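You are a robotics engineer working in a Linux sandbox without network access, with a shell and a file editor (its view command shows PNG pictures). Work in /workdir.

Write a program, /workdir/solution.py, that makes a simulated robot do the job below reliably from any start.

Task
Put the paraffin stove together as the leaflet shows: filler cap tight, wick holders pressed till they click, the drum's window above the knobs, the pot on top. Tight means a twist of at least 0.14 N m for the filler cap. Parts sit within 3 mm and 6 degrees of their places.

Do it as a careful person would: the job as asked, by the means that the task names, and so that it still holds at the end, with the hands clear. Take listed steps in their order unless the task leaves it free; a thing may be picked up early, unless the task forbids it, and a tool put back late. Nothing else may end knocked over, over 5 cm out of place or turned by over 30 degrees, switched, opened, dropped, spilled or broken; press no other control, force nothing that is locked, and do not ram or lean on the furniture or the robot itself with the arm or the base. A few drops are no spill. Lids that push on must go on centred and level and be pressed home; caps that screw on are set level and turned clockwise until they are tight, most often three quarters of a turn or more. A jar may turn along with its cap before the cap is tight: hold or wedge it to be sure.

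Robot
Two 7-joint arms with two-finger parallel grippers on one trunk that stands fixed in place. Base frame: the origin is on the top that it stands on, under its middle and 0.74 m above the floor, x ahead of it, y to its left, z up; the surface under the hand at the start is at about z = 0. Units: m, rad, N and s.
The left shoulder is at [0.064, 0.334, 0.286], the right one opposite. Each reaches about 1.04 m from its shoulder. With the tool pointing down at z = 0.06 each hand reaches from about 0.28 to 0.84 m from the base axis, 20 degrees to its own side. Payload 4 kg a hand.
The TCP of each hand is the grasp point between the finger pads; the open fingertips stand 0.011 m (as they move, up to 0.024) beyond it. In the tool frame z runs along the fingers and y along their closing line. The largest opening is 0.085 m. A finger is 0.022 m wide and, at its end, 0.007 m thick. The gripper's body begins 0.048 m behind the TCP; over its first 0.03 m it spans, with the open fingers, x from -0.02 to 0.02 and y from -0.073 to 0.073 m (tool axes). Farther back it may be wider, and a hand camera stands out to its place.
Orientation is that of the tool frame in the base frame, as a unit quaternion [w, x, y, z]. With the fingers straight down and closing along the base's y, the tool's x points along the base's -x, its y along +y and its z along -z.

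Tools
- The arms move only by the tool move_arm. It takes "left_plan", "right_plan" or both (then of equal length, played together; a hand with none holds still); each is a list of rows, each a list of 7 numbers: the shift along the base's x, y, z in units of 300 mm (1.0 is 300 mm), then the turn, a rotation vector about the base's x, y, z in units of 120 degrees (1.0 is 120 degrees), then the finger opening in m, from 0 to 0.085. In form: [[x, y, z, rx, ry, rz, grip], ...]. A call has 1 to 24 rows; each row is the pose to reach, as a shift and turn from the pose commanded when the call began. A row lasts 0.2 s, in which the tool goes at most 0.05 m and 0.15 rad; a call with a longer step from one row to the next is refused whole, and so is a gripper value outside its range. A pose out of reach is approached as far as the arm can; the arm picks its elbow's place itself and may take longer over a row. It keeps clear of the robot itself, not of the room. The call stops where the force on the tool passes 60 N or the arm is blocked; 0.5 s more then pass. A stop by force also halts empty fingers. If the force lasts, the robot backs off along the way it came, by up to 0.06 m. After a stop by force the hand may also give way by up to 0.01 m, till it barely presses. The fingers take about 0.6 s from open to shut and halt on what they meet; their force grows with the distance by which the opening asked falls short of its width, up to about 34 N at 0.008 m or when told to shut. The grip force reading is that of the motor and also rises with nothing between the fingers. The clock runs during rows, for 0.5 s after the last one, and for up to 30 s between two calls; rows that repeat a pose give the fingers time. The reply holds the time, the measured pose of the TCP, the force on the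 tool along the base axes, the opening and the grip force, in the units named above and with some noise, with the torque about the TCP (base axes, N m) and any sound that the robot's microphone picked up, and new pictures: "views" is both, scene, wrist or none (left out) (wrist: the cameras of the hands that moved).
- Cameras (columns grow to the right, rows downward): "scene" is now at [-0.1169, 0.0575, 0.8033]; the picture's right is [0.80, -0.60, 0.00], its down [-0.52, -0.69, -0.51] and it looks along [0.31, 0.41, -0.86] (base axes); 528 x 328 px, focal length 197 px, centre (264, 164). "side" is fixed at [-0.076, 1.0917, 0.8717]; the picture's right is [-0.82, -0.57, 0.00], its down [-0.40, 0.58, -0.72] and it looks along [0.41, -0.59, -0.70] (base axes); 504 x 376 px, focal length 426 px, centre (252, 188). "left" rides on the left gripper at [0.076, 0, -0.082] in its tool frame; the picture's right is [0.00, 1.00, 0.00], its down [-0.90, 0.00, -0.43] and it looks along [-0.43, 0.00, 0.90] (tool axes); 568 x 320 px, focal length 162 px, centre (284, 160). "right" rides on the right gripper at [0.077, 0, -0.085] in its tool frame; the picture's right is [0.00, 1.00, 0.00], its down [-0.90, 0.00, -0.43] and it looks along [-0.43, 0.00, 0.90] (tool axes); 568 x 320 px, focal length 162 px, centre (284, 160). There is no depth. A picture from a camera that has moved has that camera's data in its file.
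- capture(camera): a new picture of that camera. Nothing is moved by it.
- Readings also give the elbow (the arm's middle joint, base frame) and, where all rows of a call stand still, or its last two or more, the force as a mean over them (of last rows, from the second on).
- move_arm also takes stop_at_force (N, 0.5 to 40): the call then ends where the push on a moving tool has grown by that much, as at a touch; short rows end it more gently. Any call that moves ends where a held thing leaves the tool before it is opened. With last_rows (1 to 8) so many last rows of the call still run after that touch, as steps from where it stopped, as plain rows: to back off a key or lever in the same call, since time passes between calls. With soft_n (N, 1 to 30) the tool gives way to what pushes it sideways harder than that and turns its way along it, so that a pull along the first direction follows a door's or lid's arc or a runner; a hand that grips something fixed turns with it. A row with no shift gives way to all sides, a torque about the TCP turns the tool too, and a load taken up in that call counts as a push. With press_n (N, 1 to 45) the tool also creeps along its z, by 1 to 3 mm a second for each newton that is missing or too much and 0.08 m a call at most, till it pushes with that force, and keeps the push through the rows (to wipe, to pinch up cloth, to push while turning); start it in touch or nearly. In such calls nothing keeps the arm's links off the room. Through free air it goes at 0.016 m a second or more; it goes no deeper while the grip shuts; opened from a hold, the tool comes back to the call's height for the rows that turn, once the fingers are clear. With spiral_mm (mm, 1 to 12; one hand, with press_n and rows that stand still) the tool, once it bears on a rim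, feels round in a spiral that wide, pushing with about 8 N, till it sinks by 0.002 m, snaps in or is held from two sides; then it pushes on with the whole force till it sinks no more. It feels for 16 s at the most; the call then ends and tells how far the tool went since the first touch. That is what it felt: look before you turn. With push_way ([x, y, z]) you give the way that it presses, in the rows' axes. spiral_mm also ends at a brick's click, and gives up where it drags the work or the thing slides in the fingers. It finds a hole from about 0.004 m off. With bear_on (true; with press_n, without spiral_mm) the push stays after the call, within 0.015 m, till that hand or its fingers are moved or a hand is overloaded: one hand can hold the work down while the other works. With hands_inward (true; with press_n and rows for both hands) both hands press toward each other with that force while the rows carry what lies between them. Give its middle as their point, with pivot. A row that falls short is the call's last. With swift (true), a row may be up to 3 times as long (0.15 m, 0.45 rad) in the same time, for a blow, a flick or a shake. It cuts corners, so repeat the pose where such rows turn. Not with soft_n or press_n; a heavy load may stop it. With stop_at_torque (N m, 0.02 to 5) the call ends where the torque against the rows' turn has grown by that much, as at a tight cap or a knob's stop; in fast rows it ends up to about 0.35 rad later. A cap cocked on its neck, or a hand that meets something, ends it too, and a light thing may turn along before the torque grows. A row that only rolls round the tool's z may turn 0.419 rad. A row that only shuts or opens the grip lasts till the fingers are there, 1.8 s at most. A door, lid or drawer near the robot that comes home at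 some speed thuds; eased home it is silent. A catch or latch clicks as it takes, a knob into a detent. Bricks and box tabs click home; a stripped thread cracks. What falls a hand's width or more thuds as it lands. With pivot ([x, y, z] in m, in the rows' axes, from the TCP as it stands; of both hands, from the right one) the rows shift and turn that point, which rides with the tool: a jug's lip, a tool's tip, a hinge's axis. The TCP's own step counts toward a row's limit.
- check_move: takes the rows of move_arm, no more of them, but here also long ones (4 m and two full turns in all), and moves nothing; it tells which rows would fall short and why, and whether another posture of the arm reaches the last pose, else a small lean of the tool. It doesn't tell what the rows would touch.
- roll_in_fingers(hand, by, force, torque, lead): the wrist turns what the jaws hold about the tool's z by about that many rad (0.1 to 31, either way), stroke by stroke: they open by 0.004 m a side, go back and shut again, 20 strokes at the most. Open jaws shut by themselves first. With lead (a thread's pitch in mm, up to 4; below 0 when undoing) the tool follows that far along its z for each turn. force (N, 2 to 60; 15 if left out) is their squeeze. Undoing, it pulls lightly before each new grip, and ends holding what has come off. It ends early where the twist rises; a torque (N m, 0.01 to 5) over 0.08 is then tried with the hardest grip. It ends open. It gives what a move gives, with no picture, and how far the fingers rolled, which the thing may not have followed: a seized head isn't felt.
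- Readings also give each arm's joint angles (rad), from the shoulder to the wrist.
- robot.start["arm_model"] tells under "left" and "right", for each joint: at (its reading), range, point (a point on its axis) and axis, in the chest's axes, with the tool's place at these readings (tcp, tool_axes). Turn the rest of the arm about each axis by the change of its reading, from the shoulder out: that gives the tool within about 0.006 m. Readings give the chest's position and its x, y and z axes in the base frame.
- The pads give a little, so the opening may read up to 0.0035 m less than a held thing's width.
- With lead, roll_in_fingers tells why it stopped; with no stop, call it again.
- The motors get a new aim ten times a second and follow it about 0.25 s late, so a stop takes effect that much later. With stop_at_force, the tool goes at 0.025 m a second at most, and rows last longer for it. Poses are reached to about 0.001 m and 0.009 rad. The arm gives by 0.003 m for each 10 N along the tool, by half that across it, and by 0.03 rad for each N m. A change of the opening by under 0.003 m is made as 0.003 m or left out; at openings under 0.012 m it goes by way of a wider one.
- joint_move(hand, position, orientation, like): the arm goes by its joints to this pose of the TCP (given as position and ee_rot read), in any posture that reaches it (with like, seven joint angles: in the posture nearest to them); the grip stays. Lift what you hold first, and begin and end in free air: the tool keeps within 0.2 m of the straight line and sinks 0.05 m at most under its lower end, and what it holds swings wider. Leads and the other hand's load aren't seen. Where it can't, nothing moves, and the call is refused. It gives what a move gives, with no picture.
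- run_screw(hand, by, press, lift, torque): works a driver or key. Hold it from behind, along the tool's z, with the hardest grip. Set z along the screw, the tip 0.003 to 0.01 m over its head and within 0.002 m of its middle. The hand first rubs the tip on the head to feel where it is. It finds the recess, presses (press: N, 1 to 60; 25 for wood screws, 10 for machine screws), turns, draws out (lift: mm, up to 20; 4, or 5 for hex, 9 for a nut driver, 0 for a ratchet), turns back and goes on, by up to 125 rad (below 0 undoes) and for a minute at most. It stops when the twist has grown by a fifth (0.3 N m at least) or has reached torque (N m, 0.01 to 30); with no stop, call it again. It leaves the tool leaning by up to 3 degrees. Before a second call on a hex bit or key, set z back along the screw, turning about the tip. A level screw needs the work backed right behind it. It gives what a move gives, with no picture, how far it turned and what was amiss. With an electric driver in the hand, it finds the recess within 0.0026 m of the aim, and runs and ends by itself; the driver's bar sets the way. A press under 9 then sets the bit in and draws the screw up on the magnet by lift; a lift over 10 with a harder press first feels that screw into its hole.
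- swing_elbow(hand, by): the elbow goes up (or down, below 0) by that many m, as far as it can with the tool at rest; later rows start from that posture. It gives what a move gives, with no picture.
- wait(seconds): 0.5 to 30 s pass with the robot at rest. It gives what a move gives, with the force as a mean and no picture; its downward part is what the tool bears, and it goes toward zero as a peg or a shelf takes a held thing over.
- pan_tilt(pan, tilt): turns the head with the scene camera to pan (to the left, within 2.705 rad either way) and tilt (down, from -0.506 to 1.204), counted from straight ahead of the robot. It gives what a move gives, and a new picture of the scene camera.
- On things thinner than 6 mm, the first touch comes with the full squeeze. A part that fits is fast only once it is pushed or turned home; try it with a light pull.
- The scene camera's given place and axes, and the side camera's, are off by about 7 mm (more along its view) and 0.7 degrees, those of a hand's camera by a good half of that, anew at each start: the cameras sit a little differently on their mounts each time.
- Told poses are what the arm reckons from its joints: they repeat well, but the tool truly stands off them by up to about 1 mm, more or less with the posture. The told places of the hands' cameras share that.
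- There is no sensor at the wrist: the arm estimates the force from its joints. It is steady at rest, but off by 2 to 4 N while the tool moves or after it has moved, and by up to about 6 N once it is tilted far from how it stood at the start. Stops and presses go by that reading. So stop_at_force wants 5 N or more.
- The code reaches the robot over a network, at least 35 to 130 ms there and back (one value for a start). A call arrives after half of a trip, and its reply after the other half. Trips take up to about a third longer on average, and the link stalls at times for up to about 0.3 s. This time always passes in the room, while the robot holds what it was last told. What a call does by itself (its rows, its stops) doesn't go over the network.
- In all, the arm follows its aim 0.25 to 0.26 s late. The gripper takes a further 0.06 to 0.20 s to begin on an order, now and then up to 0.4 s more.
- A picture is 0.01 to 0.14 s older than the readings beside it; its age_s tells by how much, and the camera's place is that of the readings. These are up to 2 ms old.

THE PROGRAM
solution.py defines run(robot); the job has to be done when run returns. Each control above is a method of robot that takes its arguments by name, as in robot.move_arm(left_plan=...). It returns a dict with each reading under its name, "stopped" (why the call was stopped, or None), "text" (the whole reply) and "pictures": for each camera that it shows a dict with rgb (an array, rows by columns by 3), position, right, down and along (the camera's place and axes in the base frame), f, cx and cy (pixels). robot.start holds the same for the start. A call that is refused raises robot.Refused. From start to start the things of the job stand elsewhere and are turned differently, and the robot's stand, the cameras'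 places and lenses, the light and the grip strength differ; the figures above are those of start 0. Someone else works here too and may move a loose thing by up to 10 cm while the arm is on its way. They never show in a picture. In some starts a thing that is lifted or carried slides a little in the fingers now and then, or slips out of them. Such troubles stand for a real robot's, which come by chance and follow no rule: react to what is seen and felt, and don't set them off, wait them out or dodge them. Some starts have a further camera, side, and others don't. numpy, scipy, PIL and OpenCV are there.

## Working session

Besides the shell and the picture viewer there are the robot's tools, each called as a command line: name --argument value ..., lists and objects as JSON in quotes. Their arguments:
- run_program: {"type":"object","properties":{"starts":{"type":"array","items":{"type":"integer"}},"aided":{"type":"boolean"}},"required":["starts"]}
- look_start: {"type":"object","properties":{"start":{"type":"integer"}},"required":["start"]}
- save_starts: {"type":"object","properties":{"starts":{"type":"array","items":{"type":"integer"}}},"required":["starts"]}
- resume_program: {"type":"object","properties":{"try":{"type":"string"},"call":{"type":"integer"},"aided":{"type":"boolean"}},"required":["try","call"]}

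Start 0 reads:
time: 0.0
left_position: [0.3959, 0.4338, 0.3071]
left_ee_rot: [0.0, 0.001, 1.0, 0.0]
left_contact_force: [0.0, 0.0, 0.0]
left_ft_torque: [0.0, 0.0, 0.0]
left_finger_gap: 0.0852
left_finger_force: 0.1
left_joint angles: [0.845, 0.356, 1.546, 1.765, -0.363, 1.381, -2.368]
left_elbow: [0.17, 0.223, 0.6779]
right_position: [0.3709, 0.064, 0.239]
right_ee_rot: [0.0, 0.001, 1.0, 0.0]
right_contact_force: [0.0, 0.0, 0.0]
right_ft_torque: [0.0, 0.0, 0.0]
right_finger_gap: 0.0852
right_finger_force: 0.1
right_joint angles: [0.892, 0.51, -0.012, 1.4, 0.007, 1.232, 2.236]
right_elbow: [0.1931, -0.1741, 0.653]
chest position: [-0.0001, -0.0001, 0.286]
chest axes: [[1.0, -0.0004, 0.0], [0.0004, 1.0, 0.0], [0.0, 0.0, 1.0]]
head pan, tilt: [0.927, 1.033]
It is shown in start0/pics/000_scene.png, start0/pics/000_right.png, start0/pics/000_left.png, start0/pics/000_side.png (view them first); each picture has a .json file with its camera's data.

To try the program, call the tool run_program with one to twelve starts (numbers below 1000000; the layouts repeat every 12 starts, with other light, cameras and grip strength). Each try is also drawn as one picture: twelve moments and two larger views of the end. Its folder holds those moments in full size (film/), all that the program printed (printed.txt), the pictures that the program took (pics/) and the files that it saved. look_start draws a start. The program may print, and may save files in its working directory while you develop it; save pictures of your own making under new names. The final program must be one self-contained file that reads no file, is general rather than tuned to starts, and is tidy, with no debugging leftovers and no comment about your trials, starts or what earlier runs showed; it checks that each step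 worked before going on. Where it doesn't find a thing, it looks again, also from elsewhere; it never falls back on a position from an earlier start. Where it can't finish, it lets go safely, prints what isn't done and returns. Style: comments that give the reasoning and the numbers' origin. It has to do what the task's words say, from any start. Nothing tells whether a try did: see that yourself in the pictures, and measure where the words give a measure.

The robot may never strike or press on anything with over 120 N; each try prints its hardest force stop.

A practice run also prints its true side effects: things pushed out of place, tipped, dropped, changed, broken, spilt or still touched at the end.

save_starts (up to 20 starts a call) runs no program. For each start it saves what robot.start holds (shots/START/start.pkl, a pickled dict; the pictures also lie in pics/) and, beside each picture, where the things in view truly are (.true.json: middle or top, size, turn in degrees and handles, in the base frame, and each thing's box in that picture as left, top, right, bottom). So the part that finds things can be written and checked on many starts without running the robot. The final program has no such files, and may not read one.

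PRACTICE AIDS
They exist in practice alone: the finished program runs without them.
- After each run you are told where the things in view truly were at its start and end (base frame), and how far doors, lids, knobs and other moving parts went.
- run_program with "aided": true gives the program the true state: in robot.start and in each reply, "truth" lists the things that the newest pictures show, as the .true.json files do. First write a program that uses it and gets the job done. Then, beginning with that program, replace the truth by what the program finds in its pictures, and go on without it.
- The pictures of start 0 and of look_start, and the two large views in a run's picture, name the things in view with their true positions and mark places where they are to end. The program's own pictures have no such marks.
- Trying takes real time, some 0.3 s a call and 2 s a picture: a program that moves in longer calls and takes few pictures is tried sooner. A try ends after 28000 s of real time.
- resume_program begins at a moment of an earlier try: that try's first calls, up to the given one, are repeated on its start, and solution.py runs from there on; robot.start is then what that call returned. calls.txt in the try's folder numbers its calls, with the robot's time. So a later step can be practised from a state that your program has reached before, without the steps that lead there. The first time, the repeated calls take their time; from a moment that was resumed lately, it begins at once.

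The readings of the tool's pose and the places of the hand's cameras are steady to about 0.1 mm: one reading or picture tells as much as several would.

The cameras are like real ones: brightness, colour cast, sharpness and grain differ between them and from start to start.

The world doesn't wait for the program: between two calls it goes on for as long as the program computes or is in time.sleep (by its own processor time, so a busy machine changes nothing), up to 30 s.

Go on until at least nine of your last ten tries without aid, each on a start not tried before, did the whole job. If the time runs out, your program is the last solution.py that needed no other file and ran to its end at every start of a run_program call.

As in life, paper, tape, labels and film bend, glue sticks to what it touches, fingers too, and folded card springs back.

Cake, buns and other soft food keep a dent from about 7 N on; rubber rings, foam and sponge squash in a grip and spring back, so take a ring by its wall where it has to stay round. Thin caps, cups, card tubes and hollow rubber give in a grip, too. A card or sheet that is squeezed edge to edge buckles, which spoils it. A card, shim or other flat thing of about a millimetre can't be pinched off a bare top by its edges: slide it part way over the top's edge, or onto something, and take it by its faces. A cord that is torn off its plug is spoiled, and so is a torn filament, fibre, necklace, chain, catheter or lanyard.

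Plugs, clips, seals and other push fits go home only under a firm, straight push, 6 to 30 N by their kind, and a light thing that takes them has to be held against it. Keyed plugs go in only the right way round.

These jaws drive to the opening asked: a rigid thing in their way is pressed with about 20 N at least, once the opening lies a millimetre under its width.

```bash
cd /workdir; ls -laR . | head -50; cat start0/pics/*.json; nproc; free -g; python3 -c "import cv2, scipy, numpy; print(cv2.__version__, scipy.__version__, numpy.__version__)"
```

```text
.:
total 16
drwxr-xr-x  4 agent agent 4096 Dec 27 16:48 .
drwxr-xr-x 22 root  root  4096 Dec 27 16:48 ..
drwxr-xr-x  2 agent agent 4096 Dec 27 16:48 pics
drwxr-xr-x  3 agent agent 4096 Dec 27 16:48 start0

./pics:
total 8
drwxr-xr-x 2 agent agent 4096 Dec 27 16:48 .
drwxr-xr-x 4 agent agent 4096 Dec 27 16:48 ..

./start0:
total 12
drwxr-xr-x 3 agent agent 4096 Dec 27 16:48 .
drwxr-xr-x 4 agent agent 4096 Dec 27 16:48 ..
drwxr-xr-x 2 agent agent 4096 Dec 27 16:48 pics

./start0/pics:
total 1216
drwxr-xr-x 2 agent agent   4096 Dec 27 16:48 .
drwxr-xr-x 3 agent agent   4096 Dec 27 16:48 ..
-rw-r--r-- 1 agent agent    191 Jan  1  1970 000_left.json
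-rw-r--r-- 1 agent agent 286537 Jan  1  1970 000_left.png
-rw-r--r-- 1 agent agent    193 Jan  1  1970 000_right.json
-rw-r--r-- 1 agent agent 255155 Jan  1  1970 000_right.png
-rw-r--r-- 1 agent agent    199 Jan  1  1970 000_scene.json
-rw-r--r-- 1 agent agent 321686 Jan  1  1970 000_scene.png
-rw-r--r-- 1 agent agent    198 Jan  1  1970 000_side.json
-rw-r--r-- 1 agent agent 350252 Jan  1  1970 000_side.png
{"position": [0.3194, 0.4355, 0.39], "right": [0.0014, 1.0, 0.0009], "down": [0.9028, -0.0016, 0.43], "along": [0.4301, 0.0002, -0.9028], "f": 161.6, "cx": 284.0, "cy": 160.0, "age_s": 0.038}{"position": [0.2942, 0.0632, 0.3235], "right": [0.0019, 1.0, -0.0001], "down": [0.9028, -0.0017, 0.43], "along": [0.43, -0.0009, -0.9028], "f": 161.6, "cx": 284.0, "cy": 160.0, "age_s": 0.035}{"position": [-0.1169, 0.0575, 0.8033], "right": [0.7994, -0.6007, 0.0], "down": [-0.5158, -0.6865, -0.5125], "along": [0.3079, 0.4097, -0.8587], "f": 197.4, "cx": 264.0, "cy": 164.0, "age_s": 0.048}{"position": [-0.076, 1.0917, 0.8717], "right": [-0.824, -0.5666, 0.0], "down": [-0.3959, 0.5757, -0.7154], "along": [0.4053, -0.5895, -0.6987], "f": 425.5, "cx": 252.0, "cy": 188.0, "age_s": 0.086}2
               total        used        free      shared  buff/cache   available
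Mem:               3           0           3           0           0           3
Swap:              0           0           0
4.12.0 1.16.1 2.3.5
```

View /workdir/start0/pics/000_scene.png

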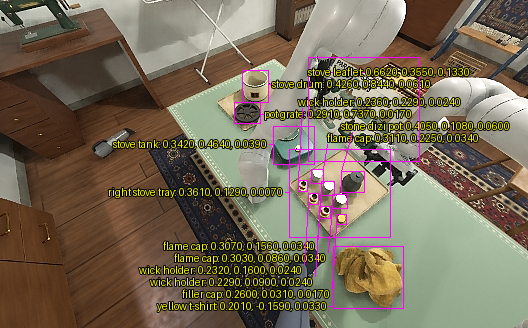

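View /workdir/start0/pics/000_right.png

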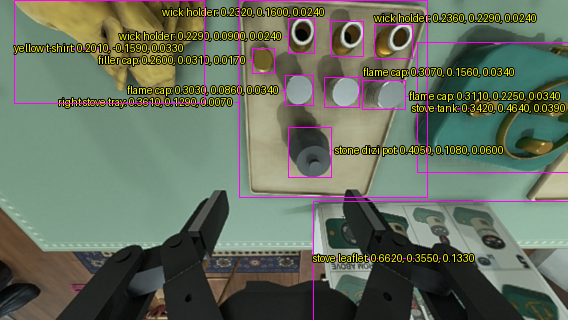

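View /workdir/start0/pics/000_left.png

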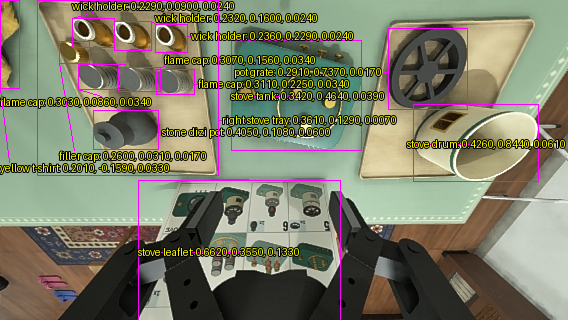

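View /workdir/start0/pics/000_side.png

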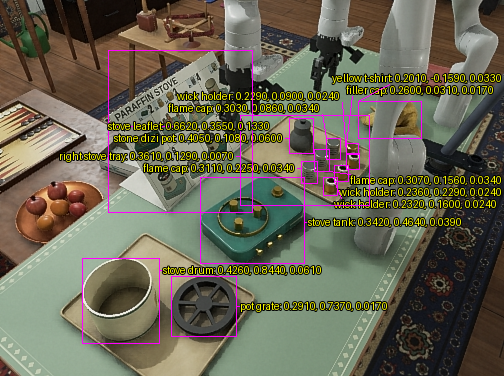

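save_starts --starts '[0,1,2,3,4,5,6,7,8,9,10,11]'

```text
shots/0: start.pkl, pics/000_scene.true.json, pics/000_right.true.json, pics/000_left.true.json, pics/000_side.true.json
shots/1: start.pkl, pics/000_scene.true.json, pics/000_right.true.json, pics/000_left.true.json, pics/000_side.true.json
shots/2: start.pkl, pics/000_scene.true.json, pics/000_right.true.json, pics/000_left.true.json, pics/000_side.true.json
shots/3: start.pkl, pics/000_scene.true.json, pics/000_right.true.json, pics/000_left.true.json, pics/000_side.true.json
shots/4: start.pkl, pics/000_scene.true.json, pics/000_right.true.json, pics/000_left.true.json, pics/000_side.true.json
shots/5: start.pkl, pics/000_scene.true.json, pics/000_right.true.json, pics/000_left.true.json, pics/000_side.true.json
shots/6: start.pkl, pics/000_scene.true.json, pics/000_right.true.json, pics/000_left.true.json, pics/000_side.true.json
shots/7: start.pkl, pics/000_scene.true.json, pics/000_right.true.json, pics/000_left.true.json, pics/000_side.true.json
shots/8: start.pkl, pics/000_scene.true.json, pics/000_right.true.json, pics/000_left.true.json, pics/000_side.true.json
shots/9: start.pkl, pics/000_scene.true.json, pics/000_right.true.json, pics/000_left.true.json, pics/000_side.true.json
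shots/10: start.pkl, pics/000_scene.true.json, pics/000_right.true.json, pics/000_left.true.json, pics/000_side.true.json
shots/11: start.pkl, pics/000_scene.true.json, pics/000_right.true.json, pics/000_left.true.json, pics/000_side.true.json
```

```bash
cd /workdir; ls shots/0/pics; cat shots/0/pics/000_side.true.json; echo; python3 -c "
import pickle
d=pickle.load(open('shots/0/start.pkl','rb'))
for k,v in d.items():
    if k=='pictures':
        for c,p in v.items(): print(c,{a:(b if a!='rgb' else b.shape) for a,b in p.items()})
    else: print(k,':',v)
"
```

```text
000_left.json
000_left.png
000_left.true.json
000_right.json
000_right.png
000_right.true.json
000_scene.json
000_scene.png
000_scene.true.json
000_side.json
000_side.png
000_side.true.json
{"time_s": 0.0, "things": [{"name": "stove tank", "centre": [0.342, 0.464, 0.039], "size": [0.25, 0.191, 0.078], "yaw": -102.0, "tilt": 0, "foot_top_z": [0.0, 0.078], "box": [200, 177, 304, 263]}, {"name": "flame cap", "centre": [0.311, 0.225, 0.034], "size": [0.041, 0.041, 0.055], "yaw": -93.0, "tilt": 0, "foot_top_z": [0.006, 0.061], "box": [301, 161, 317, 183]}, {"name": "flame cap", "centre": [0.307, 0.156, 0.034], "size": [0.041, 0.041, 0.055], "yaw": -93.0, "tilt": 0, "foot_top_z": [0.006, 0.061], "box": [314, 149, 329, 171]}, {"name": "flame cap", "centre": [0.303, 0.086, 0.034], "size": [0.041, 0.041, 0.055], "yaw": -93.0, "tilt": 0, "foot_top_z": [0.006, 0.061], "box": [326, 138, 340, 159]}, {"name": "stove drum", "centre": [0.426, 0.844, 0.061], "size": [0.14, 0.14, 0.11], "yaw": -38.0, "tilt": 0, "foot_top_z": [0.006, 0.116], "box": [82, 258, 159, 343]}, {"name": "pot grate", "centre": [0.291, 0.737, 0.017], "size": [0.144, 0.144, 0.022], "yaw": -88.0, "tilt": 0, "foot_top_z": [0.006, 0.028], "box": [171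, 276, 236, 336]}, {"name": "stone dizi pot", "centre": [0.405, 0.108, 0.06], "size": [0.078, 0.078, 0.108], "yaw": -93.0, "tilt": 0, "foot_top_z": [0.006, 0.114], "box": [289, 118, 313, 153]}, {"name": "wick holder", "centre": [0.236, 0.229, 0.024], "size": [0.041, 0.039, 0.036], "yaw": -93.0, "tilt": 0, "foot_top_z": [0.006, 0.042], "box": [323, 177, 337, 195]}, {"name": "wick holder", "centre": [0.232, 0.16, 0.024], "size": [0.041, 0.039, 0.036], "yaw": -93.0, "tilt": 0, "foot_top_z": [0.006, 0.042], "box": [334, 165, 348, 181]}, {"name": "wick holder", "centre": [0.229, 0.09, 0.024], "size": [0.041, 0.039, 0.036], "yaw": -93.0, "tilt": 0, "foot_top_z": [0.006, 0.042], "box": [346, 153, 359, 169]}, {"name": "filler cap", "centre": [0.26, 0.031, 0.017], "size": [0.033, 0.033, 0.021], "yaw": -93.0, "tilt": 0, "foot_top_z": [0.006, 0.027], "box": [346, 143, 358, 154]}, {"name": "right stove tray", "centre": [0.361, 0.129, 0.007], "size": [0.28, 0.35, 0.014], "yaw": -93.0, "tilt": 0, "foot_top_z": [0.0, 0.014], "box": [240, 115, 369, 205]}, {"name": "yellow t-shirt", "centre": [0.201, -0.159, 0.033], "corners": [[0.228, -0.265, 0.008], [0.324, -0.161, 0.002], [0.128, -0.053, 0.007], [0.097, -0.145, 0.001]], "top_z": 0.117, "own_corners": [[0.137, -0.154, 0.001], [0.175, -0.164, 0.001], [0.226, -0.252, 0.001], [0.151, -0.08, 0.001]], "lies_open": 0.22, "neck": [0.298, -0.175, 0.002], "box": [358, 101, 421, 138]}, {"name": "stove leaflet", "centre": [0.662, 0.355, 0.133], "size": [0.42, 0.193, 0.265], "yaw": -89.0, "tilt": 0, "foot_top_z": [0.0, 0.265], "box": [108, 50, 252, 212]}]}
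stopped : None
text : time: 0.0
left_position: [0.3959, 0.4338, 0.3071]
left_ee_rot: [0.0, 0.001, 1.0, 0.0]
left_contact_force: [0.0, 0.0, 0.0]
left_ft_torque: [0.0, 0.0, 0.0]
left_finger_gap: 0.0852
left_finger_force: 0.1
left_joint angles: [0.845, 0.356, 1.546, 1.765, -0.363, 1.381, -2.368]
left_elbow: [0.17, 0.223, 0.6779]
right_position: [0.3709, 0.064, 0.239]
right_ee_rot: [0.0, 0.001, 1.0, 0.0]
right_contact_force: [0.0, 0.0, 0.0]
right_ft_torque: [0.0, 0.0, 0.0]
right_finger_gap: 0.0852
right_finger_force: 0.1
right_joint angles: [0.892, 0.51, -0.012, 1.4, 0.007, 1.232, 2.236]
right_elbow: [0.1931, -0.1741, 0.653]
chest position: [-0.0001, -0.0001, 0.286]
chest axes: [[1.0, -0.0004, 0.0], [0.0004, 1.0, 0.0], [0.0, 0.0, 1.0]]
head pan, tilt: [0.927, 1.033]
time : 0.0
left_position : [0.3959, 0.4338, 0.3071]
left_ee_rot : [0.0, 0.001, 1.0, 0.0]
left_contact_force : [0.0, 0.0, 0.0]
left_ft_torque : [0.0, 0.0, 0.0]
left_finger_gap : 0.0852
left_finger_force : 0.1
left_joint angles : [0.845, 0.356, 1.546, 1.765, -0.363, 1.381, -2.368]
left_elbow : [0.17, 0.223, 0.6779]
right_position : [0.3709, 0.064, 0.239]
right_ee_rot : [0.0, 0.001, 1.0, 0.0]
right_contact_force : [0.0, 0.0, 0.0]
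right_ft_torque : [0.0, 0.0, 0.0]
right_finger_gap : 0.0852
right_finger_force : 0.1
right_joint angles : [0.892, 0.51, -0.012, 1.4, 0.007, 1.232, 2.236]
right_elbow : [0.1931, -0.1741, 0.653]
chest position : [-0.0001, -0.0001, 0.286]
chest axes : [[1.0, -0.0004, 0.0], [0.0004, 1.0, 0.0], [0.0, 0.0, 1.0]]
head pan, tilt : [0.927, 1.033]
scene {'position': array([-0.1169,  0.0575,  0.8033]), 'right': array([ 0.7994, -0.6007,  0.    ]), 'down': array([-0.5158, -0.6865, -0.5125]), 'along': array([ 0.3079,  0.4097, -0.8587]), 'f': 197.4, 'cx': 264.0, 'cy': 164.0, 'age_s': 0.048, 'rgb': (328, 528, 3)}
right {'position': array([0.2942, 0.0632, 0.3235]), 'right': array([ 1.9e-03,  1.0e+00, -1.0e-04]), 'down': array([ 0.9028, -0.0017,  0.43  ]), 'along': array([ 4.300e-01, -9.000e-04, -9.028e-01]), 'f': 161.6, 'cx': 284.0, 'cy': 160.0, 'age_s': 0.035, 'rgb': (320, 568, 3)}
left {'position': array([0.3194, 0.4355, 0.39  ]), 'right': array([1.4e-03, 1.0e+00, 9.0e-04]), 'down': array([ 0.9028, -0.0016,  0.43  ]), 'along': array([ 4.301e-01,  2.000e-04, -9.028e-01]), 'f': 161.6, 'cx': 284.0, 'cy': 160.0, 'age_s': 0.038, 'rgb': (320, 568, 3)}
side {'position': array([-0.076 ,  1.0917,  0.8717]), 'right': array([-0.824 , -0.5666,  0.    ]), 'down': array([-0.3959,  0.5757, -0.7154]), 'along': array([ 0.4053, -0.5895, -0.6987]), 'f': 425.5, 'cx': 252.0, 'cy': 188.0, 'age_s': 0.086, 'rgb': (376, 504, 3)}
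arm_model : {'left': {'at': [0.84509, 0.35605, 1.54706, 1.764, -0.36268, 1.38073, -2.36894], 'range': [[-3.05433, 3.05433], [-2.19911, 2.19911], [-3.05433, 3.05433], [0.03491, 2.53073], [-3.05433, 3.05433], [-2.04204, 2.04204], [-3.05433, 3.05433]], 'point': [[0.06, 0.33, -0.1283], [0.064, 0.3336, 0.0], [0.1175, 0.2829, 0.1972], [0.17, 0.2235, 0.3922], [0.3206, 0.3617, 0.3508], [0.3953, 0.4341, 0.3308], [0.3955, 0.4341, 0.1634]], 'axis': [[0.0, 0.0, -1.0], [0.748, 0.6637, 0.0], [0.2314, -0.2608, 0.9373], [-0.6041, 0.7166, 0.3485], [0.7039, 0.6849, -0.188], [-0.6974, 0.7167, 0.0], [0.0006, 0.0006, -1.0]], 'slides': [False, False, False, False, False, False, False], 'tcp': [0.3956, 0.4342, 0.0213], 'tool_axes': [[-1.0, 0.0009, -0.0006], [0.0009, 1.0, 0.0006], [0.0006, 0.0006, -1.0]]}, 'right': {'at': [0.89256, 0.50999, -0.01204, 1.39993, 0.00646, 1.2315, 2.23489], 'range': [[-3.05433, 3.05433], [-2.19911, 2.19911], [-3.05433, 3.05433], [0.03491, 2.53073], [-3.05433, 3.05433], [-2.04204, 2.04204], [-3.05433, 3.05433]], 'point': [[0.06, -0.33, -0.1283], [0.0642, -0.3334, 0.0], [0.1336, -0.2574, 0.1836], [0.193, -0.1735, 0.3673], [0.3094, -0.0149, 0.298], [0.3709, 0.0638, 0.2627], [0.3708, 0.0639, 0.0953]], 'axis': [[0.0, 0.0, 1.0], [-0.7787, 0.6274, 0.0], [-0.3063, -0.3802, -0.8727], [-0.7853, 0.6191, 0.0059], [-0.5823, -0.7417, 0.3327], [-0.7866, 0.6174, -0.0003], [-0.0002, 0.0001, 1.0]], 'slides': [False, False, False, False, False, False, False], 'tcp': [0.3709, 0.0638, -0.0468], 'tool_axes': [[-1.0, 0.0014, -0.0002], [0.0014, 1.0, -0.0001], [0.0002, -0.0001, -1.0]]}}
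```

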